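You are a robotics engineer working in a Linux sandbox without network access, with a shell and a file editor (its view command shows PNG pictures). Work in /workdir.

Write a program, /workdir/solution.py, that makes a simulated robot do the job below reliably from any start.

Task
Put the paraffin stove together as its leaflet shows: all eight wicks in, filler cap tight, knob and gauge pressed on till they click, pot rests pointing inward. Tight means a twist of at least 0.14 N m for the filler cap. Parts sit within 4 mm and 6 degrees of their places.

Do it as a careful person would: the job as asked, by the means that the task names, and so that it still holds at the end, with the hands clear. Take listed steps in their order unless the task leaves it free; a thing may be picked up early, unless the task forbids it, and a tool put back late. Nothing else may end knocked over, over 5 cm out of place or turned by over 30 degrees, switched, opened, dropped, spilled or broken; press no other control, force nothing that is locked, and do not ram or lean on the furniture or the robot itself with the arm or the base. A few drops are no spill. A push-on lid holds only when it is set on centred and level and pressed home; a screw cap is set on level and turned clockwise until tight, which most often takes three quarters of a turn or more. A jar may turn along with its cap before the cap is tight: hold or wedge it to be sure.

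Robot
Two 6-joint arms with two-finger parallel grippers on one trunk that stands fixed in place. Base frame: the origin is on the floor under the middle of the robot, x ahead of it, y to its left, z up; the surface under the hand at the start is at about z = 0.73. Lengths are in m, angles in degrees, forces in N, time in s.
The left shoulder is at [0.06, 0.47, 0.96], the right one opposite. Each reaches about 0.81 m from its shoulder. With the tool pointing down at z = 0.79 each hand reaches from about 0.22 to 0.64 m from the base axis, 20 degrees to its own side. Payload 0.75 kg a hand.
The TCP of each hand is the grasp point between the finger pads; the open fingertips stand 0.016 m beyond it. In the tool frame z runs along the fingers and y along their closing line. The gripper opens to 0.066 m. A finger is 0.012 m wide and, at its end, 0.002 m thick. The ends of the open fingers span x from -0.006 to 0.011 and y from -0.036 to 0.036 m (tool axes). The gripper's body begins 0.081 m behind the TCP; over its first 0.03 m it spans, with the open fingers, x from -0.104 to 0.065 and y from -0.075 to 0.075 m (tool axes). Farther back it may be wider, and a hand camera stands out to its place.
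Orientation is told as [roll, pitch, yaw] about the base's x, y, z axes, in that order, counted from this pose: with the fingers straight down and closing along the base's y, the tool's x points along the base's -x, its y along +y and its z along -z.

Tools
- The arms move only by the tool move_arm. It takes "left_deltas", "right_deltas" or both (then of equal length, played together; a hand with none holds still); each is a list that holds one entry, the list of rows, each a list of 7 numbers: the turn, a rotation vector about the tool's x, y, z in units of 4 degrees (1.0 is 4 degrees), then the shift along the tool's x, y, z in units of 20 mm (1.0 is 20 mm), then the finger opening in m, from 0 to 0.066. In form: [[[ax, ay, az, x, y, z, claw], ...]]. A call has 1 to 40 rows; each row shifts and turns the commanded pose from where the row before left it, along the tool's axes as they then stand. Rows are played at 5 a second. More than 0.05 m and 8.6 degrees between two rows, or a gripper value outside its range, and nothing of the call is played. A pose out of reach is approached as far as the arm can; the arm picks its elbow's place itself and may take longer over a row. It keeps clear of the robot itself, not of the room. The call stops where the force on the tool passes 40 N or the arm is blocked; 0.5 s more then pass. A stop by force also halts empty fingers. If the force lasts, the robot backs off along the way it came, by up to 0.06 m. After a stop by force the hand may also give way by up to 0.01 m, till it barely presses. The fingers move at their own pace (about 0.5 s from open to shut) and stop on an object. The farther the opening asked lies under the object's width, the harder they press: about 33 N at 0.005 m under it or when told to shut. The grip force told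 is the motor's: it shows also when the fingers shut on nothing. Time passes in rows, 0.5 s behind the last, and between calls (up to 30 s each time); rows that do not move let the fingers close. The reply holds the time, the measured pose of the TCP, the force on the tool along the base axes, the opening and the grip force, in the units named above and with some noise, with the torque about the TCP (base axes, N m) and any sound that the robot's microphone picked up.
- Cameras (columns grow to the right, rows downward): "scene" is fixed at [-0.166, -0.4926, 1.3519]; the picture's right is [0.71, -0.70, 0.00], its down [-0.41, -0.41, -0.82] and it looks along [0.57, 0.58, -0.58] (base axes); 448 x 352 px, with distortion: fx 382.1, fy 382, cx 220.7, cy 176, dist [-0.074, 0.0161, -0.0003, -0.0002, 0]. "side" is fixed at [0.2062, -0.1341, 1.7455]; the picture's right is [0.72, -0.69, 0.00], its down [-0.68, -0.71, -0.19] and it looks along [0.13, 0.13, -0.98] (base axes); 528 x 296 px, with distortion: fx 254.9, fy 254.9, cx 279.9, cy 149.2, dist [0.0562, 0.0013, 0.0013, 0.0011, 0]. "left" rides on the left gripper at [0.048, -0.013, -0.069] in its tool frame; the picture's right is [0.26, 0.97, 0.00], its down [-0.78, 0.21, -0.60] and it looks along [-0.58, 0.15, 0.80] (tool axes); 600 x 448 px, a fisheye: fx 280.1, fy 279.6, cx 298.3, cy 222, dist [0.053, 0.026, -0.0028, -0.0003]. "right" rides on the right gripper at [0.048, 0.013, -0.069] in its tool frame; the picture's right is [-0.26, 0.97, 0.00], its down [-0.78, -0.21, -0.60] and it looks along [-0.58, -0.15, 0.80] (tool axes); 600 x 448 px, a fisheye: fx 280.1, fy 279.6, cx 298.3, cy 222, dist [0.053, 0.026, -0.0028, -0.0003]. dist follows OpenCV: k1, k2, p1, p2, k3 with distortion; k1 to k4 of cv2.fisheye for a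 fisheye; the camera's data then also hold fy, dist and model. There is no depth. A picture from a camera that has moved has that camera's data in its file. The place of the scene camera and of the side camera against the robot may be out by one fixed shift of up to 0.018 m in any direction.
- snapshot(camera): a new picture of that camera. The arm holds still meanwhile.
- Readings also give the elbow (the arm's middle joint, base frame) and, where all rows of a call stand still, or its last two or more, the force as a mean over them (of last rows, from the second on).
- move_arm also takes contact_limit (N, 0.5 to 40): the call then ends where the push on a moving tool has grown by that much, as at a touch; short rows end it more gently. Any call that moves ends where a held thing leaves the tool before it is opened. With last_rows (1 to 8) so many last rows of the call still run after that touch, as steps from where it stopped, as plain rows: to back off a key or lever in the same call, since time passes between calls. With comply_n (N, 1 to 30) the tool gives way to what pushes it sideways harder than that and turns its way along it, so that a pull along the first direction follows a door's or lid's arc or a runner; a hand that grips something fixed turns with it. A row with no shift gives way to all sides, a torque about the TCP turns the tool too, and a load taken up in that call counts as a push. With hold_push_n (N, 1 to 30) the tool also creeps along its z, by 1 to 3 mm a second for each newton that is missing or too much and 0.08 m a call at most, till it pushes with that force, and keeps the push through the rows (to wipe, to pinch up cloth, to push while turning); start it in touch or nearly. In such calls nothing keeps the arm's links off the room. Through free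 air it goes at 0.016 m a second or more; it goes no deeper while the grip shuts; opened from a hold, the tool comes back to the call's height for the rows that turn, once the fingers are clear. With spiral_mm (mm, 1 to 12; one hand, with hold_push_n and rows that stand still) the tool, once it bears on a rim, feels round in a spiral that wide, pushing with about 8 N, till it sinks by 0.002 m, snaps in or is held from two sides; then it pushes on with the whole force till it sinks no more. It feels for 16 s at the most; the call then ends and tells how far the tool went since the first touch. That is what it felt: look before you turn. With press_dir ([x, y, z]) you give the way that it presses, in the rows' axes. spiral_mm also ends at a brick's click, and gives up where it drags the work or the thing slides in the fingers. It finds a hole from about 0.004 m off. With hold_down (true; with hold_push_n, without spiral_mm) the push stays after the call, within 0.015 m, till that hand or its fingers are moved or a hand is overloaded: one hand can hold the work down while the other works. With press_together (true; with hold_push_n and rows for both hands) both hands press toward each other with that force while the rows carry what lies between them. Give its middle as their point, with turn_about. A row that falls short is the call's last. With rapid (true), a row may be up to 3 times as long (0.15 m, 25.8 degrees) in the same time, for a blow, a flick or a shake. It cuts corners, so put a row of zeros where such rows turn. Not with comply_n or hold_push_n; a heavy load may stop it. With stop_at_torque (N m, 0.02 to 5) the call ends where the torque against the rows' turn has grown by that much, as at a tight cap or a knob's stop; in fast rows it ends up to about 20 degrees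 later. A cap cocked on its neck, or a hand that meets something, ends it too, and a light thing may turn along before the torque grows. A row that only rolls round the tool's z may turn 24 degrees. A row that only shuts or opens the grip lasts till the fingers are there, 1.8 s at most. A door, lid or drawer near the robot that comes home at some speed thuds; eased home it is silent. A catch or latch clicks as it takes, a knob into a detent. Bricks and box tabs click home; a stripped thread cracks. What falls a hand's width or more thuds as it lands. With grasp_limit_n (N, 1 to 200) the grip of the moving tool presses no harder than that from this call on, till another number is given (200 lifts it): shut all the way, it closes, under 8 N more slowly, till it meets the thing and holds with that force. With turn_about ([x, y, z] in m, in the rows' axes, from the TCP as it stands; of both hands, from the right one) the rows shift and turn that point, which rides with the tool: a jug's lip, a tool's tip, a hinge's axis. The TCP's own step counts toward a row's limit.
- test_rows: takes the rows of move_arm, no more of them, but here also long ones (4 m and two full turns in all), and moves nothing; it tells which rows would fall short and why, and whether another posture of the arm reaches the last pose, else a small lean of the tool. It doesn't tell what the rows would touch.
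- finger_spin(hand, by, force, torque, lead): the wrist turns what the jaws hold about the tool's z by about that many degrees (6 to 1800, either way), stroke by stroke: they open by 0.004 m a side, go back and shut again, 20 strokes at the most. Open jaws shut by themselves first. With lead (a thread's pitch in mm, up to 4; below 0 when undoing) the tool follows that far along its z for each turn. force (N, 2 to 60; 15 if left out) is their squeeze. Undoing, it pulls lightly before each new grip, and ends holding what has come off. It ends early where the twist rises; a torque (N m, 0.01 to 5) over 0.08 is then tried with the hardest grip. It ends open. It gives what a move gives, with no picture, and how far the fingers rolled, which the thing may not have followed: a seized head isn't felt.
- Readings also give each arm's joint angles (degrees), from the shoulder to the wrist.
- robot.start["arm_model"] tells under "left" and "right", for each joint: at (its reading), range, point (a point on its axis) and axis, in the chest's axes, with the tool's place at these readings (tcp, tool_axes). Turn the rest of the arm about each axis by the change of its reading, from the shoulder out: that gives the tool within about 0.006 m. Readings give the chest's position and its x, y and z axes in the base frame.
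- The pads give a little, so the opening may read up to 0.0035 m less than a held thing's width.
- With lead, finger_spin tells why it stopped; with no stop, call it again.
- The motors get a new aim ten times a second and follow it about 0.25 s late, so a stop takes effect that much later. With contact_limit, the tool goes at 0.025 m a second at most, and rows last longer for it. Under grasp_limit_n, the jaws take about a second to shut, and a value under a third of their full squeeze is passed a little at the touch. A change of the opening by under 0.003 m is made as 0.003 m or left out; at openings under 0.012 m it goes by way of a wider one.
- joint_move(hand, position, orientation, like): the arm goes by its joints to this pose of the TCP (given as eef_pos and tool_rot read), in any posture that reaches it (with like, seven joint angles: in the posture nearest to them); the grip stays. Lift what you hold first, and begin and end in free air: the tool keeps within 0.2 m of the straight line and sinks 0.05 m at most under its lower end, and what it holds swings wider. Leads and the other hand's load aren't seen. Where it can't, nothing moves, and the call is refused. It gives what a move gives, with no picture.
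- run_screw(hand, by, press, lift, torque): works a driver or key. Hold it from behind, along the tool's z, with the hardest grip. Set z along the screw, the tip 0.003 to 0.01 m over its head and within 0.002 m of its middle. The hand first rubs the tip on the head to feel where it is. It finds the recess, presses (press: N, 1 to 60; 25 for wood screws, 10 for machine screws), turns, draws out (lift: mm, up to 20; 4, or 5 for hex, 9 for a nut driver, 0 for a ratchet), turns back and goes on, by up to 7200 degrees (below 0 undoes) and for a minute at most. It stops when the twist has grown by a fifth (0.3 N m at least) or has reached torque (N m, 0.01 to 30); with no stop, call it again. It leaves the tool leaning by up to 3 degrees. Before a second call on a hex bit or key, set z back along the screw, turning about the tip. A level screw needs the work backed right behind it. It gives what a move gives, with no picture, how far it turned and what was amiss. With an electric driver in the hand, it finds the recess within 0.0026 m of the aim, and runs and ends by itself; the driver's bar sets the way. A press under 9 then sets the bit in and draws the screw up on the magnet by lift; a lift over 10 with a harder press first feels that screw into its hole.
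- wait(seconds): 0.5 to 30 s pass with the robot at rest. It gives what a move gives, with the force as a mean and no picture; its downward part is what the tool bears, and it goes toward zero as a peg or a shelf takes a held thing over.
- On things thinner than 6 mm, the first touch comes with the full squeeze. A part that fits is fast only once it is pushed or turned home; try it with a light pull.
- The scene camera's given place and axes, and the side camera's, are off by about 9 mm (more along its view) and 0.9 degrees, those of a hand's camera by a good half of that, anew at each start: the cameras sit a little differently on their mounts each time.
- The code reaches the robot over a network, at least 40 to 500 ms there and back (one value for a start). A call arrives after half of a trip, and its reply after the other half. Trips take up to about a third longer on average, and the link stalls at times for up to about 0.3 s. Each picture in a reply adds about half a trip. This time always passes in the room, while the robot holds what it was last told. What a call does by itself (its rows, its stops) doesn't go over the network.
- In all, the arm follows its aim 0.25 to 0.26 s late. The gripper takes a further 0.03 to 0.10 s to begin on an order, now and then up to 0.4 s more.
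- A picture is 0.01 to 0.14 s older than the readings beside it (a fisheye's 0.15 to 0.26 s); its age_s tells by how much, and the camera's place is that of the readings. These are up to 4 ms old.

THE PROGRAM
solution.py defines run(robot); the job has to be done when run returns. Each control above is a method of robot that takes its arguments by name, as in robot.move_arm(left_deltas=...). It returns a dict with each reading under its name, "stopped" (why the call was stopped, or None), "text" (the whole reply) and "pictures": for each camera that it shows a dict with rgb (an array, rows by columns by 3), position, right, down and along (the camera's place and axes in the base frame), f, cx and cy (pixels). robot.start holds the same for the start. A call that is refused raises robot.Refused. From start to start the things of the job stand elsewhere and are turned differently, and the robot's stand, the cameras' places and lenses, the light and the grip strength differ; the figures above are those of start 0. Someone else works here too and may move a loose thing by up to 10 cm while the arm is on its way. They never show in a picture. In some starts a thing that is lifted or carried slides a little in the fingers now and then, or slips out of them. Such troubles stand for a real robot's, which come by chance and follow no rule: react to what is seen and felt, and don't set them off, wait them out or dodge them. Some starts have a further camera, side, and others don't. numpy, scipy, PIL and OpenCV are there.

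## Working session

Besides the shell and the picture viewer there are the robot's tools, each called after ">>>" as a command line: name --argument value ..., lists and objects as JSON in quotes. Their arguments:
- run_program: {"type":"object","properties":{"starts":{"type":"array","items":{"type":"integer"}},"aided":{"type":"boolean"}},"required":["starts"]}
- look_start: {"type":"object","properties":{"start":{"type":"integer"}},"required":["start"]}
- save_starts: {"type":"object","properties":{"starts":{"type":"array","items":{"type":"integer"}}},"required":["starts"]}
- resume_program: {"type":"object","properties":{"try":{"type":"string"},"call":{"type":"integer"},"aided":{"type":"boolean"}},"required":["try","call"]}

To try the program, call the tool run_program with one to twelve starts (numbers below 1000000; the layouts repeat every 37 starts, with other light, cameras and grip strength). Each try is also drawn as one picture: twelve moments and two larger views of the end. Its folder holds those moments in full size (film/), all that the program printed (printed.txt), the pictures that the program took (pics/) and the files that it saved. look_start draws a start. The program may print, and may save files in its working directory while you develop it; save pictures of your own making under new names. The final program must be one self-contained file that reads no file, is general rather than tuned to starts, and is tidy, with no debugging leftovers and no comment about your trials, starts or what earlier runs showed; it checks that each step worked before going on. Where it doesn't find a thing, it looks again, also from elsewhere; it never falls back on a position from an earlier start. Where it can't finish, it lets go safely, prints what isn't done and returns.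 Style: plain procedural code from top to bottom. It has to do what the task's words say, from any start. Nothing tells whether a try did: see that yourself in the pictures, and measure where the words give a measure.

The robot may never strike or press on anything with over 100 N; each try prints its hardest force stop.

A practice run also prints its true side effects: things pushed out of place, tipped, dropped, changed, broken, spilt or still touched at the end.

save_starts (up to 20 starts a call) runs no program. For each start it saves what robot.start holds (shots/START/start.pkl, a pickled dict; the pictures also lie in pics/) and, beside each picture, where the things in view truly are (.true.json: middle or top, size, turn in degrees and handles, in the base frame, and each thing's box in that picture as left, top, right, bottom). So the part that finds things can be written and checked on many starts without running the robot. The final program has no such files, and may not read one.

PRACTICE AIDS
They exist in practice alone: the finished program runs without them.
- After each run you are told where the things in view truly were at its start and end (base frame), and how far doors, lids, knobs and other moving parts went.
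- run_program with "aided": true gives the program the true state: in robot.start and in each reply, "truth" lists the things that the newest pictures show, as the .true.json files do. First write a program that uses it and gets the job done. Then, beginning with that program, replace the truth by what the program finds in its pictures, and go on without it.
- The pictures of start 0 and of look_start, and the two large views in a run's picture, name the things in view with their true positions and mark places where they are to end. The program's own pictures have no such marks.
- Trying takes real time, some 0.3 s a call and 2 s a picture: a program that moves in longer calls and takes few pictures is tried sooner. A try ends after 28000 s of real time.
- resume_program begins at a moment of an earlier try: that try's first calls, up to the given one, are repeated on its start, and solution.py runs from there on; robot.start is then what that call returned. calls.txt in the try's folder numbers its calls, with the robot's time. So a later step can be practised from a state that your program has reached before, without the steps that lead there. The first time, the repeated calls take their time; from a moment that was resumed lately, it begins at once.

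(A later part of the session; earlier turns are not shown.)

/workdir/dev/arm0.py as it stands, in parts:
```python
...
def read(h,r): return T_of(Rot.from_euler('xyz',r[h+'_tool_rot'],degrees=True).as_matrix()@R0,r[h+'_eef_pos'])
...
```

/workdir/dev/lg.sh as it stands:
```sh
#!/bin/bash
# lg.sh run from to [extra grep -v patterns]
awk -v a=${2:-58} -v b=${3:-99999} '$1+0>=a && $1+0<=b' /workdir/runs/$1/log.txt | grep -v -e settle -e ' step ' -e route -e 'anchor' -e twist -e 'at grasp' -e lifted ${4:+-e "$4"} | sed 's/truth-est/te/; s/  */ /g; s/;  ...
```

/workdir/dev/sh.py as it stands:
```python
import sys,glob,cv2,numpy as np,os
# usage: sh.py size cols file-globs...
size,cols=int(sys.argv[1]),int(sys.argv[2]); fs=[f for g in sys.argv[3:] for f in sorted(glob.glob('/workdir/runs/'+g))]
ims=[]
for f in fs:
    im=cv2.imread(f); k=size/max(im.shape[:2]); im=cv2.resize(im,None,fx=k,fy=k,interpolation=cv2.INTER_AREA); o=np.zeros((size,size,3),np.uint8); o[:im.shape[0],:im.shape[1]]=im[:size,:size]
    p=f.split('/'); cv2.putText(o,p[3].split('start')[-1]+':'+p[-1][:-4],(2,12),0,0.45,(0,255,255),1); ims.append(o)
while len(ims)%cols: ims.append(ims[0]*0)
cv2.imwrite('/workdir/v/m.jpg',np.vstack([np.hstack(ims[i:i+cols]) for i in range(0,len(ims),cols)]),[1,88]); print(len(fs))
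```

```bash
cd /workdir && python3 dev/sh.py 500 3 '052_start1017/show/0810_*' '052_start1017/show/0834_*' '052_start1017/show/0837_*' '052_start1017/show/0783_tank*'; dev/lg.sh 052_start1017 560 802 | head -60; awk '$1+0>=783 && $1+0<=834' runs/052_start1017/log.txt | cut -c1-140 | head -90
```

```text
6
 573 lowered in 20 [ 2.7 0.8 39. ] mouth 39.0 [1.6 8.1 7.2]
 582 load pot rest 0.81/154 [ 0. 2.3 0. -5.4 0.1 0.6] te [-1.5 0.7 0.1] tilt 2
 582 tank 0.67/646 [-0.268 0.101 0.137 -0.344]
 601 lowered in 17 [ 2.2 0.9 39.3] mouth 39.0 [0.9 8.2 7.6]
 611 lowered in 7 [ 3.9 0.8 39.1] mouth 39.0 [1.9 8.9 8.6]
 622 lowered in 8 [ 1.9 0.2 39.2] mouth 39.0 [2.3 3.6 8.6]
 630 lowered in 5 [ 4.2 0.5 39. ] mouth 39.0 [1.4 9.2 6.9]
 647 lowered in 14 [-0.3 -1. 0.6] mouth 39.0 [-1.7 -0.3 1. ]
 656 tank 0.57/546 [ 0.959 -0.403 0.14 -0.853]
 656 seat pot rest 0.42/161 [ 1.5 6.6 -1.6 -16.6 1.4 9.6] te [ -3.9 1.2 -17.3] tilt 8
 662 tank 0.56/552 [-0.1 0. 0. -1. ]
 662 seat pot rest 0.35/134 [ 1.9 6.4 -1.2 -16.1 2.1 10.2] te [ -4.1 0.8 -17.9] tilt 8
 662 TROUBLE the pot rest is not seen in its seat
 694 tank 0.53/1070 [ 0. 0.3 -0.5 -1. ]
 694 part wick 0.89/101 [-0.1 0. 0. 2.3 -1.5 -0. ] te [-0. 1.4 0.1] tilt 0
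 694 part wick 0.89/93 [ 0.246 -0.738 0.003 0.373 -0.369 -0.054] te [0.232 0.275 0.098] tilt 0
 694 part wick 0.80/91 [-0.7 0.2 -0. -1.2 -0.6 -0.1] te [-0.313 0.438 0.323] tilt 0
 694 part wick 0.86/98 [-0.2 -0.1 0. -1.8 -0.9 -0.1] te [-1.5 0.4 0.2] tilt 0
 694 part wick 0.84/93 [ 1.7 1.2 -0. 1.1 4.6 -0. ] te [-1.5 2. 0.2] tilt 0
 694 part wick 0.82/94 [ 0.1 0.3 -0. 1. -1.8 -0. ] te [-0.639 0.745 0.029] tilt 0
 694 part wick 0.85/97 [-0.339 -0.329 0. -0.534 -0.018 -0.091] te [0.1 1.1 0.2] tilt 0
 694 part wick 0.82/94 [ 0.6 0. -0. -1.3 1.4 -0.1] te [-0.2 1.4 0.3] tilt 0
 694 part pot rest 0.87/285 [-1.3 1.1 -0.5 -8.2 -3.1 -0.3] te [-43.2 -6. 0.5] tilt 3
 694 part pot rest 0.84/251 [-1.3 0.8 -1.3 1.5 -0. -0.1] te [-1.8 0.6 1. ] tilt 3
 694 part pot rest 0.85/269 [ 0.4 -0.1 -0. 2.9 1.2 -0.2] te [-0.409 0.371 0.862] tilt 3
 694 seat pot rest 0.45/232 [ 0.6 7.2 10.9 -18.3 -0.2 -0. ] te [-2.4 -4.5 -7.4] tilt 8
 694 part pot rest 0.24/116 [ -0.8 -0.6 33.2 -0.4 -20.9 0.1] te [33.7 9.6 -0.1] tilt 3
 694 part pot rest 0.28/136 [ 2.3 11.8 -9.5 -33.8 3.6 -0. ] te [43.6 28.8 5.5] tilt 3
 694 part pot rest 0.28/149 [ 0.2 -0.8 -3.8 -8.5 -2.8 0.1] te [38. 48.6 -0.6] tilt 3
 694 seat pot rest 0.27/142 [ 1. 0.2 -0.2 2.3 -8.5 -0. ] te [-58.5 -63. -10.5] tilt 8
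 694 seat pot rest 0.28/169 [ 3.9 -0.6 -2.8 13.4 -1.2 -0. ] te [-84.1 41.7 -10.5] tilt 8
 694 seat pot rest 0.23/96 [-0. 0.2 1.3 10.4 -5.2 0.1] te [-122.5 -14.4 -10.6] tilt 8
 694 part pot rest 0.45/288 [ -0.1 7.7 -0. -18.1 -0.2 9.6] te [ -4.2 -0.4 -16.7] tilt 8
 694 part pot rest 0.68/441 [-0.2 0.2 1.6 1.1 0.9 -7. ] te [-1.6 0.2 1.4] tilt 8
 694 part pot rest 0.56/302 [-0.5 -0.3 3.1 1.7 -0.7 1.4] te [ 5.3 -15. -5.5] tilt 8
 694 part pot rest 0.49/243 [-0.7 -1.5 -0.8 0.8 -1. -1.5] te [33.1 19.3 -9.9] tilt 8
 694 part pot rest 0.50/283 [-0.3 0.3 -7.3 -0.3 -1.1 -7. ] te [ 37.9 -12.9 -4.3] tilt 8
 694 part pot rest 0.54/331 [ -0.8 0.1 -14.3 -0.3 -1.7 0.6] te [-1.9 5.3 -5.8] tilt 8
 694 again: pot rest [0.328 0.094 0.778] [0.142 0.005 0.99 ] False
 696 hop pot rest left cost 4.0 [0.002 0. 0.134] lean 0 from [0.328 0.094] to [0.425 0.186] goal [0.425 0.186]
 703 part pot rest 0.75/359 [-0.024 0.064 -0.286 -0.233 -0.189 0.401] te [-1.5 0.5 1. ] tilt 8
 705 part pot rest 0.78/502 [-0.03 0.04 -0.12 -0.02 -0.091 -0.056] te [-1.6 0.6 1.1] tilt 8
 708 width 0.0092
 709 DROP pot rest 6
 711 TROUBLE the left arm was stopped: dropped
 759 tank 0.45/887 [-0.132 0.17 0.59 -0.471]
 759 again: tank 0.41 [ 0. -0. -2.1]
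 759 tank 0.45/877 [ 0. 0.2 2.7 -0.5]
 759 part wick 0.88/98 [-0.7 0.2 0. 1.7 -2.5 -0.2] te [-0.6 1.2 0.3] tilt 0
 759 part wick 0.92/105 [ 0.878 0.631 0.001 -0.069 0.884 -0.142] te [-0.048 0.759 0.243] tilt 0
 759 part wick 0.77/88 [ 0.3 0.3 0. -1.2 -0.6 -0.1] te [-0.708 0.602 0.405] tilt 0
 759 part wick 0.85/97 [ 1.1 0.9 -0. -2.3 0.3 -0.1] te [-1.8 1.1 0.3] tilt 0
 759 part wick 0.77/72 [-0.6 1.3 -0. 0.6 2.5 -0.1] te [-2.3 1.9 0.2] tilt 0
 759 part wick 0.91/83 [ 1. -0.8 -0. 2.5 -0.5 -0.2] te [-0.7 1.1 0.2] tilt 0
 759 part wick 0.88/100 [ 1.2 1. 0. -1.8 0.8 -0.1] te [-0.2 1.9 0.3] tilt 0
 759 part wick 0.82/94 [ 1.1 -0.6 -0. 0.1 1.2 -0.1] te [0.2 1.7 0.3] tilt 0
 759 part pot rest 0.83/247 [ 1.7 -0.8 0.1 -3. 3. -0.3] te [-40.7 -6.3 0.3] tilt 3
 759 part pot rest 0.80/160 [ 0.7 -1.2 0.7 2.7 -1.9 -0.4] te [-1. 0.2 1.1] tilt 3
 759 part pot rest 0.86/250 [ 0.1 -0.4 -1. 2. 0.3 -0.5] te [-0.7 0.1 1.3] tilt 3
 759 part pot rest 0.28/227 [ 12. -13.1 -2.9 40.9 42.8 24.2] te [-18.9 4.9 -21.9] tilt 18
 783    load pot rest 0.77/167 [-0.021  0.313 -0.002 -0.454 -0.096  0.624] truth-est [-2.3  1.1  1.1] tilt 0
 783    tank 0.57/542 [-0.7 -0.2  2.4 -0.3]
 785       step [-0.2  1.2 45.2] [ 0.8 -0.3  1.5]
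 786       step [-0.2  1.1 43.2] [-2.3  2.2 -0.4]
 787       step [ 0.  -2.8 42.9] [0.5 1.  1.4]
 788       step [-0.2 -1.1 40.7] [-2.1  2.1 -0.5]
 789       step [ 0.2  1.1 39.4] [ 1.4 -0.5  1.8]
 790       step [-0.8 -0.1 37.9] [-1.8  1.1  1. ]
 791       step [-0.3 -0.1 37.5] [ 0.5 -0.1  1.5]
 792       step [-0.6 -0.5 36.7] [-0.8  0.9 -0.1]
 793       step [ 0.3 -1.7 35. ] [-0.5 -1.1  1.9]
 794       step [-0.3 -0.8 32.5] [ 1.  -2.   2.1]
 795       step [-0.3 -0.6 32.2] [ 0.1 -1.2  5.6]
 796       step [ 0.2 -0.8 32. ] [ 0.5 -1.2  7.7]
 797       step [ 0.5 -0.7 31.9] [ 0.7 -1.6  7.8]
 798       step [ 0.6 -0.9 31. ] [ 1.6 -1.6 11. ]
 799       step [ 1.2 -1.4 29.1] [ 0.5 -2.2 11.3]
 800       step [ 0.4 -1.9 26.4] [-0.1 -3.   9.1]
 801       step [ 0.3 -1.8 26.1] [-0.2 -3.2  9.9]
 801    lowered in 16 [ 0.3 -1.8 26.1] mouth 39.0 [-0.2 -3.2  9.9]
 810    load pot rest 0.80/173 [ 0.  -0.2 -0.   0.8  0.2 -2.7] truth-est [-0.7  0.6  1.1] tilt 1
 810    tank 0.56/525 [0.012 0.014 0.234 0.091]
 812       step [-0.8 -0.7 43.9] [ 0.8 -1.1  1.9]
 813       step [-1.2 -0.3 43.3] [-2.9  1.7 -0.8]
 814       step [ 0.2  0.4 42.1] [-0.6  1.2 -1. ]
 815       step [-0.  -0.8 41.3] [ 0.5 -0.5  1.1]
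 816       step [ 0.   0.6 40.2] [ 0.5 -1.4  0.7]
 817       step [-0.1  0.6 39.7] [ 0.  -0.1  0.5]
 818       step [-0.1  0.9 38.5] [0.9 0.1 1.7]
 819       step [-0.6 -0.3 37.5] [-2.9  1.6  1. ]
 820       step [ 0.1 -1.1 36.7] [-2.   0.7  1.9]
 821       step [-0.3 -0.8 33.7] [0.3 0.6 1.7]
 822       step [-0.1 -0.8 32.8] [ 0.3 -1.6  1.5]
 823       step [ 0.2 -0.8 30.6] [ 1.8 -1.7  6.1]
 824       step [ 0.8 -0.9 27.3] [ 1.1 -1.9  8.6]
 825       step [ 0.9 -1.4 25.6] [ 1.4 -2.9  8.8]
 825    lowered in 13 [ 0.9 -1.4 25.6] mouth 39.0 [ 1.4 -2.9  8.8]
 834    load pot rest 0.76/164 [ -0.    7.5  -0.  -18.   -0.1  -2.1] truth-est [-1.4  0.4  1.2] tilt 8
 834    tank 0.19/202 [-14.9  13.    7.9  -0.7]
 834    tank 0.16/35 [-0.6 -0.4 -2.2  0. ]
```

View /workdir/v/m.jpg

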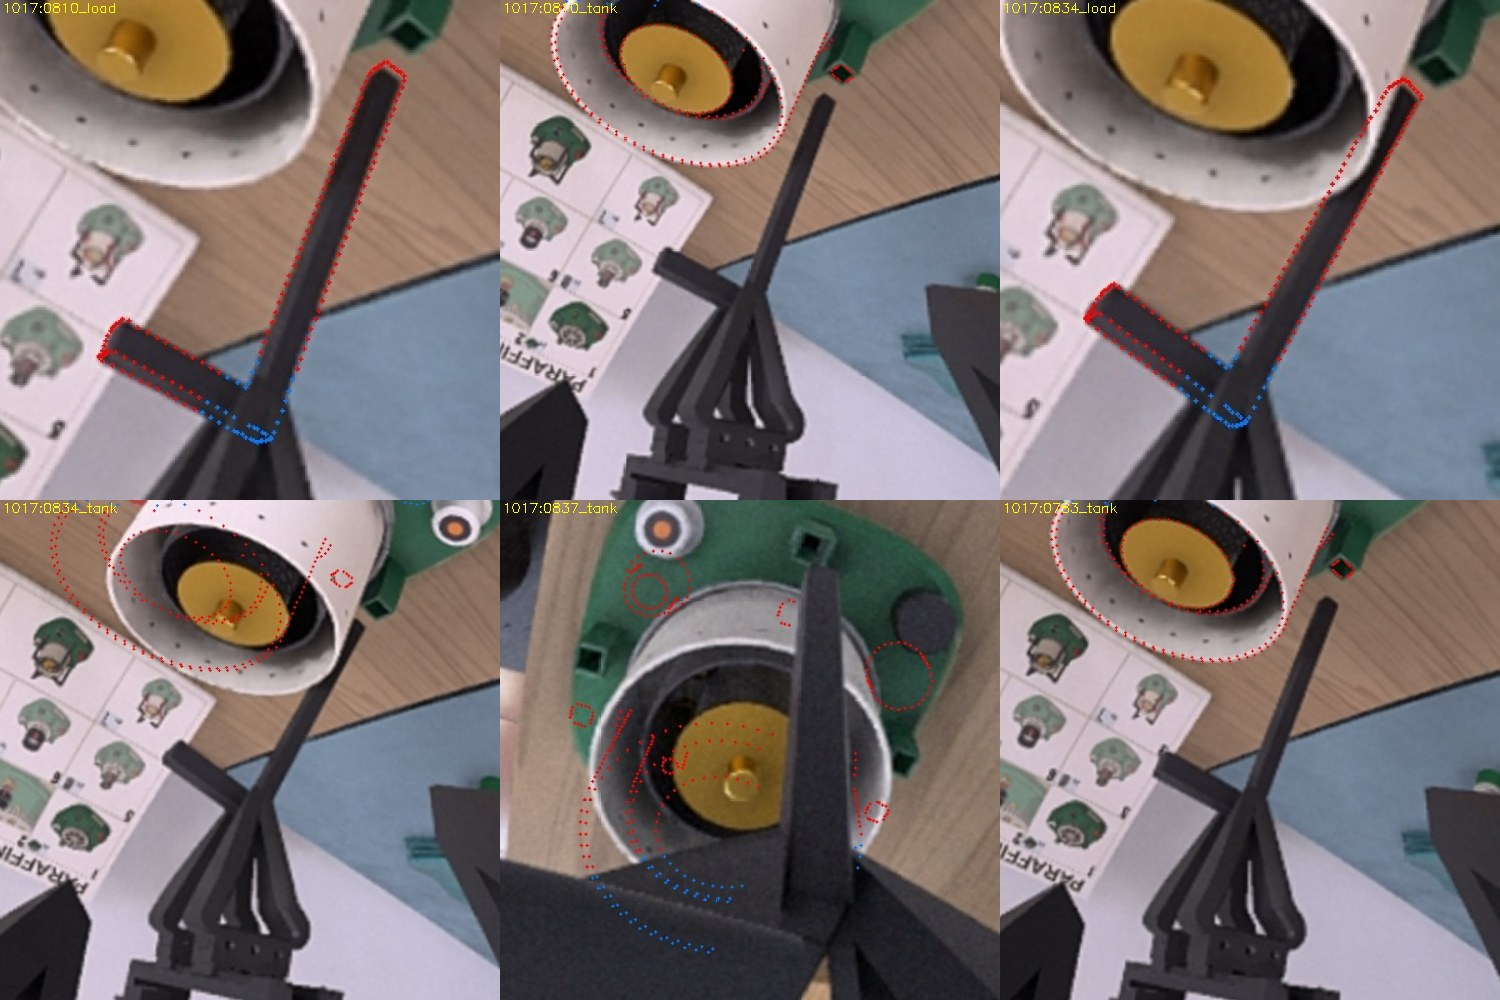

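```bash
cd /workdir && sed -n '800,838p' runs/052_start1017/calls.txt | cut -c1-220; awk '$1+0>=560 && $1+0<=648' runs/052_start1017/log.txt | cut -c1-140 | head -90
```

```text
800 1676.6 s move_arm
801 1678.3 s move_arm
802 1680.2 s move_arm
803 1682.5 s move_arm
804 1684.5 s move_arm
805 1684.7 s snapshot
806 1687.1 s move_arm
807 1687.4 s snapshot
808 1689.4 s move_arm
809 1689.6 s snapshot
810 1689.9 s snapshot
811 1696.5 s move_arm
812 1698.2 s move_arm
813 1699.9 s move_arm
814 1701.6 s move_arm
815 1703.3 s move_arm
816 1705.0 s move_arm
817 1706.7 s move_arm
818 1708.4 s move_arm
819 1710.1 s move_arm
820 1712.0 s move_arm
821 1713.7 s move_arm
822 1715.5 s move_arm
823 1717.2 s move_arm
824 1719.0 s move_arm
825 1720.6 s move_arm
826 1722.6 s move_arm
827 1724.9 s move_arm
828 1726.8 s move_arm
829 1727.0 s snapshot
830 1729.4 s move_arm
831 1729.7 s snapshot
832 1731.7 s move_arm
833 1731.9 s snapshot
834 1732.2 s snapshot
835 1742.4 s move_arm
836 1745.0 s move_arm
837 1745.2 s snapshot
838 1747.0 s joint_move
 560       step [-0.2 -0.1 39.8] [ 0.  -3.1 -3.5]
 561       step [-0.1  0.6 41. ] [ 0.5  0.6 -2.4]
 562       step [-0.   0.8 41.8] [ 0.6  0.6 -1.5]
 563       step [-0.4  2.4 46. ] [-0.2 -0.8 -1.7]
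 564       step [-0.2  2.3 46.2] [ 0.8 -0.5 -2.3]
 565       step [-0.1  1.  45.7] [1.1 5.  1.3]
 566       step [-0.5 -0.8 43.2] [ 0.8  2.9 -0.7]
 567       step [-0.5 -1.6 42.1] [-0.2 -2.8 -2.1]
 568       step [-0.2  0.  41.2] [-0.6 -2.2 -0.6]
 569       step [ 0.4  1.  40.9] [1.  2.3 0.1]
 570       step [ 1.2  0.6 39. ] [0.5 8.3 3.8]
 571       step [ 2.   0.8 39.1] [0.8 4.6 3.9]
 572       step [ 2.8  0.5 39. ] [1.3 3.5 4.8]
 573       step [ 2.7  0.8 39. ] [1.6 8.1 7.2]
 573    lowered in 20 [ 2.7  0.8 39. ] mouth 39.0 [1.6 8.1 7.2]
 582    load pot rest 0.81/154 [ 0.   2.3  0.  -5.4  0.1  0.6] truth-est [-1.5  0.7  0.1] tilt 2
 582    tank 0.67/646 [-0.268  0.101  0.137 -0.344]
 584       step [ 0.2 -0.3 44.3] [ 2.9 12.3 -0.2]
 585       step [-0.1 -0.8 42.8] [ 2.8 11.7 -0.7]
 586       step [ 0.1  1.  49.6] [ 0.6  3.3 -0.9]
 587       step [-0.7 -0.8 46.2] [ 2.5 10.4  0. ]
 588       step [-0.4  0.4 47.4] [ 1.1  3.5 -1.2]
 589       step [-0.   1.8 47.1] [ 2.2  9.4 -0.7]
 590       step [-0.4 -0.2 44.2] [ 2.2  7.2 -0.1]
 591       step [-0.4 -0.3 44.1] [-0.1  2.  -1.5]
 592       step [-0.2  0.1 44.4] [0.4 5.7 0.5]
 593       step [ 0.   0.6 44.6] [ 0.8  4.1 -1. ]
 594       step [ 0.6 -0.3 44.3] [-0.5 -3.4 -1.6]
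 595       step [ 0.6 -0.3 42.3] [1.7 6.9 0. ]
 596       step [ 0.6 -0.2 43.6] [-0.9 -4.  -2.4]
 597       step [ 0.8  0.6 43.7] [0.1 1.5 0.2]
 598       step [ 0.5  1.4 43.3] [0.5 5.1 0.8]
 599       step [ 1.5  0.7 39.5] [2.  9.5 4.6]
 600       step [ 3.2  0.8 39.3] [1.4 8.7 5.1]
 601       step [ 2.2  0.9 39.3] [0.9 8.2 7.6]
 601    lowered in 17 [ 2.2  0.9 39.3] mouth 39.0 [0.9 8.2 7.6]
 604       step [-0.6  0.3 43.7] [1.8 3.5 0.5]
 605       step [-0.  -0.4 42.1] [-1.2 -8.3 -2. ]
 606       step [-0.   0.4 43.2] [0.2 0.4 0.6]
 607       step [-0.1  0.2 42.2] [0.6 2.4 0.8]
 608       step [-0.4 -0.1 39.3] [-1.9 -4.2 -0.5]
 609       step [-0.4 -0.2 39.3] [-1.6 -2.9  1.9]
 610       step [ 0.9  1.6 39.2] [-1.8 -2.1  3. ]
 611       step [ 3.9  0.8 39.1] [1.9 8.9 8.6]
 611    lowered in 7 [ 3.9  0.8 39.1] mouth 39.0 [1.9 8.9 8.6]
 614       step [-0.  -1.2 39.4] [-1.2 -4.4 -1.4]
 615       step [ 0.1 -1.4 40. ] [-1.1 -6.6 -0.2]
 616       step [ 0.3  0.4 39.7] [0.2 1.9 0. ]
 617       step [ 1.4  0.8 39.2] [-0.1  7.5  5.2]
 618       step [ 3.1  0.9 39. ] [0.9 1.6 3.5]
 619       step [ 2.3 -0.1 39.2] [1.5 1.2 2.9]
 620       step [ 2.7 -0.  39.1] [2.3 6.4 7. ]
 621       step [ 2.2  0.1 39.3] [ 0.4 -6.3  3.6]
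 622       step [ 1.9  0.2 39.2] [2.3 3.6 8.6]
 622    lowered in 8 [ 1.9  0.2 39.2] mouth 39.0 [2.3 3.6 8.6]
 625       step [-1.5 -2.7 39.3] [-1.9 -7.8 -2.1]
 626       step [ 0.1  1.9 44.4] [-0.6 -1.   0.7]
 627       step [-0.   1.1 41.1] [-1.  -4.2 -1.1]
 628       step [ 1.6 -0.3 42. ] [-0.3 -2.8 -1. ]
 629       step [ 1.1 -0.2 39. ] [0.8 3.7 4.1]
 630       step [ 4.2  0.5 39. ] [1.4 9.2 6.9]
 630    lowered in 5 [ 4.2  0.5 39. ] mouth 39.0 [1.4 9.2 6.9]
 633       step [-1.4 -2.6 37.7] [0.8 5.4 0.1]
 634       step [ 0.5 -0.6 37.2] [-0.2  0.7  0.2]
 635       step [ 0.8 -0.6 37.1] [0.7 2.9 0.1]
 636       step [ 1.2 -0.2 34.2] [1.  4.6 0. ]
 637       step [ 0.7  0.  33.2] [0.8 4.3 0.7]
 638       step [ 0.5 -0.5 29.9] [0.7 2.2 0.8]
 639       step [-0.1  1.8 29.8] [ 0.8  3.8 -0.9]
 640       step [-0.4  1.6 27.4] [0.7 2.2 0. ]
 641       step [-1.3 -0.5 21.5] [0.7 4.  0.2]
 642       step [-1.1  0.1 21.2] [-0.5  1.7  0.9]
 643       step [-1.1  0.4 17. ] [-0.8  0.   0.1]
 644       step [-0.8  1.7 15.9] [-0.9  2.1  0.9]
 645       step [ 0.4  1.  13. ] [-0.8 -1.8  1.2]
 646       step [ 0.4 -1.8  7.5] [0.3 2.9 1. ]
 647       step [-0.3 -1.   0.6] [-1.7 -0.3  1. ]
 647    lowered in 14 [-0.3 -1.   0.6] mouth 39.0 [-1.7 -0.3  1. ]
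```

```bash
cd /workdir && cat src/10_base.py; cat dev/harness.py
```

```text
"""Puts the paraffin stove together with two arms, guided by the hand cameras."""
from contextlib import suppress
from types import SimpleNamespace as Record

import cv2
import numpy as np
from scipy import ndimage
from scipy.linalg import block_diag
from scipy.optimize import least_squares, nnls
from scipy.sparse.csgraph import dijkstra
from scipy.spatial.transform import Rotation

# Lengths are in m and angles in degrees. A pose is a 4 x 4 matrix.
TABLE = 0.73
HANDS = ("left", "right")
OTHER = {"left": "right", "right": "left"}
SIDE = {"left": -1, "right": 1}
SHOULDER = {"left": np.array([0.06, 0.47, 0.96]), "right": np.array([0.06, -0.47, 0.96])}
DOWN = np.diag([-1.0, 1.0, -1.0])
FLANGE = np.array([[0.0, 0, 1], [0, 1, 0], [-1, 0, 0]])
JOINT_LOW = np.array([-170, -95, 14, -165, 12, -168])
JOINT_HIGH = np.array([170, 68, 170, 165, 121, 168])
STIFFNESS = np.array([4.5, 4.5, 7.0, 1.3, 2.6, 0.25])  # N m for each degree
OPEN = 0.066

arms = {}
world = Record(parts=[], racks={}, holes=[], seats=[], fences=[], tank=None, clicks=0, wanted=None)


class Trouble(Exception):
    """A step did not work out; its caller may try again."""


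# ---------------------------------------------------------------- geometry

def turn(axis, angle):
    c, s = np.cos(np.radians(angle)), np.sin(np.radians(angle))
    if axis == "x":
        return np.array([[1, 0, 0], [0, c, -s], [0, s, c]])
    if axis == "y":
        return np.array([[c, 0, s], [0, 1, 0], [-s, 0, c]])
    return np.array([[c, -s, 0], [s, c, 0], [0, 0, 1]])


def pose(rotation=np.eye(3), place=(0, 0, 0)):
    result = np.eye(4)
    result[:3, :3], result[:3, 3] = rotation, place
    return result


def inverse(frame):
    return pose(frame[:3, :3].T, -frame[:3, :3].T @ frame[:3, 3])


def apply(frame, points):
    return np.asarray(points) @ frame[:3, :3].T + frame[:3, 3]


def shifted(frame, x=0.0, y=0.0, z=0.0):
    return pose(place=(x, y, z)) @ frame


def from_vector(vector):
    """The pose for a rotation vector in degrees followed by a shift."""
    return pose(Rotation.from_rotvec(vector[:3], degrees=True).as_matrix(), vector[3:])


def pivoted(frame, axes, point):
    """A pose turned, in its own frame, about one of its points."""
    return frame @ pose(axes, point - axes @ np.asarray(point, float))


def to_vector(frame):
    return np.r_[Rotation.from_matrix(frame[:3, :3]).as_rotvec(degrees=True), frame[:3, 3]]


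def length(vector):
    return np.linalg.norm(vector, axis=-1)


def unit(vector):
    return vector / (length(vector)[..., None] + 1e-12)


def heading(vector):
    return np.degrees(np.arctan2(vector[1], vector[0]))


def wrap(angle, period=360):
    return (angle + period / 2) % period - period / 2


def leaning(bearing, lean, roll=0.0):
    """Tool axes with the fingers tipped from straight down toward a bearing."""
    return turn("z", bearing) @ turn("y", -lean) @ DOWN @ turn("z", roll)


# ---------------------------------------------------------------- the arms

def linkage(hand, joints):
    """The tool's pose, and a point and the axis of each joint."""
    side, shoulder = SIDE[hand], SHOULDER[hand]
    upper = turn("z", side * joints[0]) @ turn("y", joints[1])
    elbow = shoulder + upper @ [0.06, 0, 0.3]
    lower = upper @ turn("y", joints[2] - 90)
    wrist = elbow + 0.3 * lower[:, 0]
    bent = lower @ turn("x", side * joints[3]) @ turn("y", joints[4])
    tool = pose(bent @ turn("x", side * joints[5]) @ FLANGE, wrist + 0.2 * bent[:, 0])
    axes = [[0, 0, side], upper[:, 1], upper[:, 1], side * lower[:, 0], bent[:, 1], side * bent[:, 0]]
    return tool, np.array([shoulder, shoulder, elbow, wrist, wrist, wrist]), np.array(axes)


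def solve_joints(hand, tool):
    """The elbow-up joint angles for a tool pose, or None where the arm is too short."""
    side = SIDE[hand]
    wrist = tool[:3, 3] - 0.2 * tool[:3, 2] - SHOULDER[hand]
    upper, lower, span = np.hypot(0.06, 0.3), 0.3, length(wrist)
    if not 0.05 < span < upper + lower:
        return None
    rise = np.arcsin(wrist[2] / span)
    up = np.degrees(rise + np.arccos((upper ** 2 + span ** 2 - lower ** 2) / (2 * upper * span)))
    fore = np.degrees(rise - np.arccos((lower ** 2 + span ** 2 - upper ** 2) / (2 * lower * span)))
    lift = 90 - up - np.degrees(np.arctan(0.2))
    rest = (turn("z", heading(wrist)) @ turn("y", -fore)).T @ tool[:3, :3] @ FLANGE.T
    swing, bend, roll = np.degrees([np.arctan2(rest[1, 0], -rest[2, 0]), np.arccos(np.clip(rest[0, 0], -1, 1)),
                                    np.arctan2(rest[0, 1], rest[0, 2])])
    return np.array([side * heading(wrist), lift, 90 - lift - fore, side * swing, bend, side * roll])


def true_tool(hand, joints):
    """Where the tool really is at these readings of the joints."""
    arm = arms[hand]
    return shifted(linkage(hand, joints + arm.offset)[0], *arm.shift)


def tool_now(hand):
    return true_tool(hand, arms[hand].joints)


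def joints_for(hand, tool):
    """The readings at which the tool really is at this pose, or None where it is out of reach."""
    arm = arms[hand]
    joints = solve_joints(hand, shifted(tool, *-arm.shift))
    if joints is None:
        return None
    joints = joints - arm.offset
    return joints if np.all((JOINT_LOW < joints) & (joints < JOINT_HIGH)) else None


def take_readings(reply):
    world.clicks += "heard: snap" in reply.get("text", "")
    for hand, arm in arms.items():
        axes = Rotation.from_euler("xyz", reply[hand + "_tool_rot"], degrees=True).as_matrix() @ DOWN
        arm.joints = solve_joints(hand, pose(axes, reply[hand + "_eef_pos"]))
        arm.width = reply[hand + "_grip_width"]
        arm.force = np.array(reply[hand + "_wrist_force"])


def set_up_arms(robot):
    world.robot = robot
    for hand in HANDS:
        side = SIDE[hand]
        axes = np.array([[-0.256 * side, 0.9667, 0], [-0.776, -0.2056 * side, -0.5963], [-0.5764, -0.1526 * side, 0.8027]])
        mount = pose(Rotation.from_matrix(axes.T).as_matrix(), [0.048, 0.013 * side, -0.069])
        arms[hand] = Record(offset=np.zeros(6), shift=np.zeros(3), mount=mount, grey=np.full(3, 150.0), grip=OPEN, load=None,
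                            lag=np.array([[-0.13, -2.55, -0.35, -0.2, -0.1, -0.3], [0.1, -0.5, 0.0, 0.15, 0.05, -0.2]]))
    take_readings(robot.start)
    for hand in HANDS:
        anchor(hand)


def anchor(hand):
    """Makes the commanded pose known exactly, by an absolute move to where the tool is."""
    arm = arms[hand]
    arm.aim, tool = arm.joints, linkage(hand, arm.joints)[0]
    angles = Rotation.from_matrix(tool[:3, :3] @ DOWN).as_euler("xyz", degrees=True)
    before = arm.joints  #dev
    with suppress(world.robot.Refused):
        take_readings(world.robot.joint_move(hand=hand, position=tool[:3, 3].tolist(), orientation=angles.tolist(),
                                             like=np.insert(arm.aim, 2, 0).tolist()))
    LOG("   anchor", hand, arm.joints - before if arm.joints is not before else "refused")  #dev


def send(hand, aims, grip=None, **options):
    """Plays a list of commanded joint angles, one row each, and returns the last reply."""
    arm = arms[hand]
    arm.grip = arm.grip if grip is None else float(np.clip(grip, 0, OPEN))
    frames = [linkage(hand, joints)[0] for joints in [arm.aim, *aims]]
    rows = [(to_vector(inverse(a) @ b) / [4, 4, 4, 0.02, 0.02, 0.02]).tolist() + [arm.grip]
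            for a, b in zip(frames, frames[1:])]
    arm.aim = aims[-1]
    for first in range(0, len(rows), 40):
        reply = dict(world.robot.move_arm(**{hand + "_deltas": [rows[first:first + 40]]}, **options))
        take_readings(reply)
        if not reply["stopped"] and hand + " hand out of reach" in reply["text"]:
            reply["stopped"] = "it fell short"
        if reply["stopped"]:
            anchor(hand)
            break
    return reply


def in_rows(hand, start, corners, step=0.035, angle=7.0):
    """Cuts a path of joint angles into steps that fit into a row."""
    aims = []
    for end in corners:
        frames = [linkage(hand, start + (end - start) * share)[0] for share in np.linspace(0, 1, 6)]
        moves = np.array([to_vector(inverse(a) @ b) for a, b in zip(frames, frames[1:])])
        count = int(np.ceil(5 * max(length(moves[:, :3]).max() / angle, length(moves[:, 3:]).max() / step, 0.1)))
        aims += [start + (end - start) * k / count for k in range(1, count + 1)]
        start = end
    return aims


def joint_lags(hand, joints):
    """How far each joint stays behind its command when it turns backward and forward."""
    reach = length(linkage(hand, joints)[1][3, :2] - SHOULDER[hand][:2])
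    return arms[hand].lag + np.outer([-5.0, -2.5], [0, reach - 0.48, 0, 0, 0, 0])


def follow(hand, corners, step=0.035, grip=None, free=True, **options):
    """Moves through these joint angles, leading each joint by its friction; free moves refine that lead."""
    arm = arms[hand]
    path = in_rows(hand, arm.joints, corners, step)
    aims, way = [], np.zeros(6)
    for before, joints in zip([arm.joints] + path, path):
        change = joints - before
        way = np.where(np.abs(change) * len(path) > [0.02, 0.06, 0.05, 0.1, 0.1, 0.3], np.sign(change), way)
        back, forth = joint_lags(hand, joints)
        aims.append(joints + (forth + back) / 2 + way * (forth - back) / 2)
    aims += [aims[-1] + [0, 0, 0, 0, 0, 1.6]] * free + [aims[-1]] * 3
    reply = send(hand, in_rows(hand, arm.aim, aims, min(2 * step, 0.048), 8.4), grip, **options)
    if free and (reply["stopped"] or np.abs(path[-1] - arm.joints).max() > 6):
        raise Trouble("the %s arm was stopped: %s" % (hand, reply["stopped"] or "it is off its way"))
    if free:
        arm.lag += np.clip(0.45 * (path[-1] - arm.joints), -0.3, 0.3) * [way < 0, way > 0]
    return reply


def creep(hand, change):
    """Turns the joints a little further, so gently that they do not overshoot."""
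    return send(hand, [arms[hand].aim + change * share for share in (0.25, 0.6, 0.9, 1, 1)])


def set_grip(hand, opening, **options):
    return send(hand, [arms[hand].aim] * 3, opening, **options)

import glob,pickle,sys,time,os,re,traceback,json
sys.path.insert(0,'/workdir/dev')
_calls=[0]; _log=open('log.txt','w'); _truth=[None]; _clock=[0.0]
def _fmt(x):
    if isinstance(x,np.ndarray): return np.array2string(x,precision=3 if np.abs(x).max(initial=0)<1 else 1,suppress_small=True,max_line_width=300).replace('\n','')
    return str(x)
def LOG(*a): print('%4d'%_calls[0],*[_fmt(x) for x in a],file=_log,flush=True)
def SOUND(r):
    m=re.findall(r'(?i)(?:sound|heard|microphone)[^\n]*',r['text']); return ' '.join(m)+(' STOP '+str(r['stopped']) if r['stopped'] else '')
def SHOW(view,frame,outline_from,tag):
    scale=2; crop=360
    im=cv2.resize(np.ascontiguousarray(view.rgb[...,::-1]),None,fx=scale,fy=scale,interpolation=cv2.INTER_CUBIC)
    U=pixels_of(view,apply(frame,outline_from(apply(inverse(frame),view.camera[:3,3]),view)[:,:3])); F=sample(view.free,U)>0.5
    if not len(U): return
    for u,f in zip(U,F): cv2.circle(im,tuple(((u+0.5)*scale-0.5).round().astype(int).tolist()),1,(0,0,255) if f else (255,120,0),-1)
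    crop=int(np.clip(np.ptp(U,axis=0).max()*scale*1.25,300,im.shape[0]))
    c=((U.min(0)+U.max(0))/2*scale).astype(int); x0=int(np.clip(c[0]-crop//2,0,im.shape[1]-crop)); y0=int(np.clip(c[1]-crop//2,0,im.shape[0]-crop))
    os.makedirs('show',exist_ok=True); cv2.imwrite('show/%04d_%s.jpg'%(getattr(view,'call',_calls[0]),tag),im[y0:y0+crop,x0:x0+crop])
def CHECKPOINT(name):
    os.makedirs('ck',exist_ok=True)
    pickle.dump((_calls[0],dict(arms),{k:v for k,v in vars(world).items() if k!='robot'}),open('ck/%04d_%s.pkl'%(_calls[0],name.replace(' ','_')),'wb'))
def TRUTH(kind,frame):
    """true centre minus believed, mm"""
    names={'wick':'stove wick','tank':'stove tank'}; c=apply(frame,{'tank':[0,0,.05],'pot rest':[.0225,0,.074],'flame spreader':[0,0,.013]}.get(kind) or [0,0,SHAPES[kind].height/2])
    T=[t for t in (_truth[0] or []) if t['name']==names.get(kind,kind) or (kind in('cap','gauge','knob') and kind in t['name'])]
    if not T: return ''
    t=min(T,key=lambda t:length(t['centre']-c)); return 'truth-est %s tilt %s'%(_fmt((t['centre']-c)*1000),t['tilt'])
for _f in sorted(glob.glob('/workdir/src/*.py')): exec(compile(open(_f).read(),_f,'exec'))
_as_view=as_view
def as_view(hand,picture):
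    v=_as_view(hand,picture); v.call=_calls[0]; os.makedirs('views',exist_ok=True)
    keep={k:x for k,x in vars(v).items() if k not in('colour','shades','free','rgb')}; keep['truth']=_truth[0]
    keep['png']=cv2.imencode('.png',np.ascontiguousarray(v.rgb))[1]
    pickle.dump((keep,dict(arms),{k:x for k,x in vars(world).items() if k not in('robot','views')}),open('views/%04d.pkl'%_calls[0],'wb')); return v
class Proxy:
    def __init__(s,r): s.r=r; s.start=r.start; s.Refused=r.Refused; s.f=open('texts.txt','w')
    def __getattr__(s,n):
        f=getattr(s.r,n)
        def call(**k):
            r=f(**k); _calls[0]+=1; _clock[0]=r.get('clock',_clock[0])
            if n=='snapshot': _truth[0]=r.get('truth')
            else:
                print('#',_calls[0],n,{a:b for a,b in k.items() if 'deltas' not in a},r.get('text'),file=s.f,flush=True)
                if SOUND(r): LOG('   !!',SOUND(r))
            return r
        return call
_run=globals().get('run')
def run(robot):
    t0=time.process_time(); robot=Proxy(robot)
    try: exec(open('/workdir/dev/main.py').read(),globals()); main(robot)
    except Exception as e: LOG(traceback.format_exc()); print('EXC',repr(e))
    print('calls',_calls[0],'clock',_clock[0],'cpu %.0f'%(time.process_time()-t0))
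def resume(robot,path):
    n,a,w=pickle.load(open(glob.glob('/workdir/runs/'+path+'*')[0],'rb')); _calls[0]=n; arms.update(a); vars(world).update(w); world.robot=robot
def resume_view(robot,run,n):
    v,a,w=pickle.load(open('/workdir/runs/%s/views/%04d.pkl'%(run,n),'rb')); _calls[0]=n; arms.update(a); vars(world).update(w); world.robot=robot
def true_of(name,cam='scene'):
    r=world.robot.snapshot(camera=cam); return [t for t in r['truth'] if t['name']==name]
START=int(os.getcwd().split('start')[-1].split('_')[0]) if 'start' in os.getcwd() else -1
_take=take_readings; _states=open('states.pkl','wb')
def _state(): return dict(arms),{k:v for k,v in vars(world).items() if k not in('robot','views')}
def take_readings(reply):
    _take(reply); pickle.dump((_calls[0],*_state()),_states); _states.flush()
def resume_call(robot,run,n):
    f=open('/workdir/runs/%s/states.pkl'%run,'rb')
    while True:
        k,a,w=pickle.load(f)
        if k==n: break
    _calls[0]=n; arms.update(a); vars(world).update(w); world.robot=robot
def in_tank(hand): return apply(inverse(world.tank),(tool_now(hand)@arms[hand].held)[:3,3])*1000
```

```bash
cd /workdir && python3 - <<'E'
import re
t=open('runs/052_start1017/texts.txt').read().split('\n# ')
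for b in t:
    n=int(re.match(r'#?\s*(\d+)',b).group(1))
    if 800<=n<=804 or 824<=n<=833:
        print(n, re.findall(r'left_(?:eef_pos|wrist_force|grip_width|tool_rot): [^\n]*',b))
E
python3 dev/sh.py 500 3 '052_start1017/show/0582_*' '052_start1017/show/0656_*' '052_start1017/show/055*'
```

```text
800 ['left_eef_pos: [0.4252, 0.184, 0.9639]', 'left_tool_rot: [-0.9, -13.4, -91.1]', 'left_wrist_force: [-0.1, -3.0, 9.1]', 'left_grip_width: 0.0092']
801 ['left_eef_pos: [0.4251, 0.1841, 0.9636]', 'left_tool_rot: [-0.9, -13.4, -91.1]', 'left_wrist_force: [-0.2, -3.2, 9.9]', 'left_grip_width: 0.0092']
802 ['left_eef_pos: [0.426, 0.1835, 0.9795]', 'left_tool_rot: [-0.9, -13.4, -91.4]', 'left_wrist_force: [0.4, -0.6, -3.8]', 'left_grip_width: 0.0092']
803 ['left_eef_pos: [0.4261, 0.1831, 1.0045]', 'left_tool_rot: [-0.9, -13.2, -91.4]', 'left_wrist_force: [2.1, -1.9, -2.2]', 'left_grip_width: 0.0092']
804 ['left_eef_pos: [0.4417, 0.1844, 1.0056]', 'left_tool_rot: [-1.1, -11.8, -85.3]', 'left_wrist_force: [-5.4, 3.7, -2.4]', 'left_grip_width: 0.0092']
824 ['left_eef_pos: [0.4244, 0.1827, 0.9643]', 'left_tool_rot: [-0.7, -12.2, -91.2]', 'left_wrist_force: [1.1, -1.9, 8.6]', 'left_grip_width: 0.0092']
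825 ['left_eef_pos: [0.4243, 0.1825, 0.9626]', 'left_tool_rot: [-0.6, -12.3, -91.3]', 'left_wrist_force: [1.4, -2.9, 8.8]', 'left_grip_width: 0.0092']
826 ['left_eef_pos: [0.4243, 0.1818, 0.9766]', 'left_tool_rot: [-1.4, -11.9, -90.8]', 'left_wrist_force: [-2.4, 1.7, -14.3]', 'left_grip_width: 0.0095']
827 ['left_eef_pos: [0.4224, 0.182, 0.994]', 'left_tool_rot: [-2.4, -11.0, -90.3]', 'left_wrist_force: [-1.0, -0.8, -13.2]', 'left_grip_width: 0.0092']
828 ['left_eef_pos: [0.4407, 0.1812, 1.0079]', 'left_tool_rot: [-0.9, -12.0, -85.8]', 'left_wrist_force: [-5.3, 2.7, -2.7]', 'left_grip_width: 0.0092']
830 ['left_eef_pos: [0.41, 0.1821, 1.0083]', 'left_tool_rot: [-0.9, -11.8, -85.9]', 'left_wrist_force: [4.5, -3.2, -0.4]', 'left_grip_width: 0.0092']
832 ['left_eef_pos: [0.4256, 0.1836, 0.9974]', 'left_tool_rot: [-1.0, -11.7, -85.9]', 'left_wrist_force: [-4.9, 2.3, -2.8]', 'left_grip_width: 0.0092']
4
```

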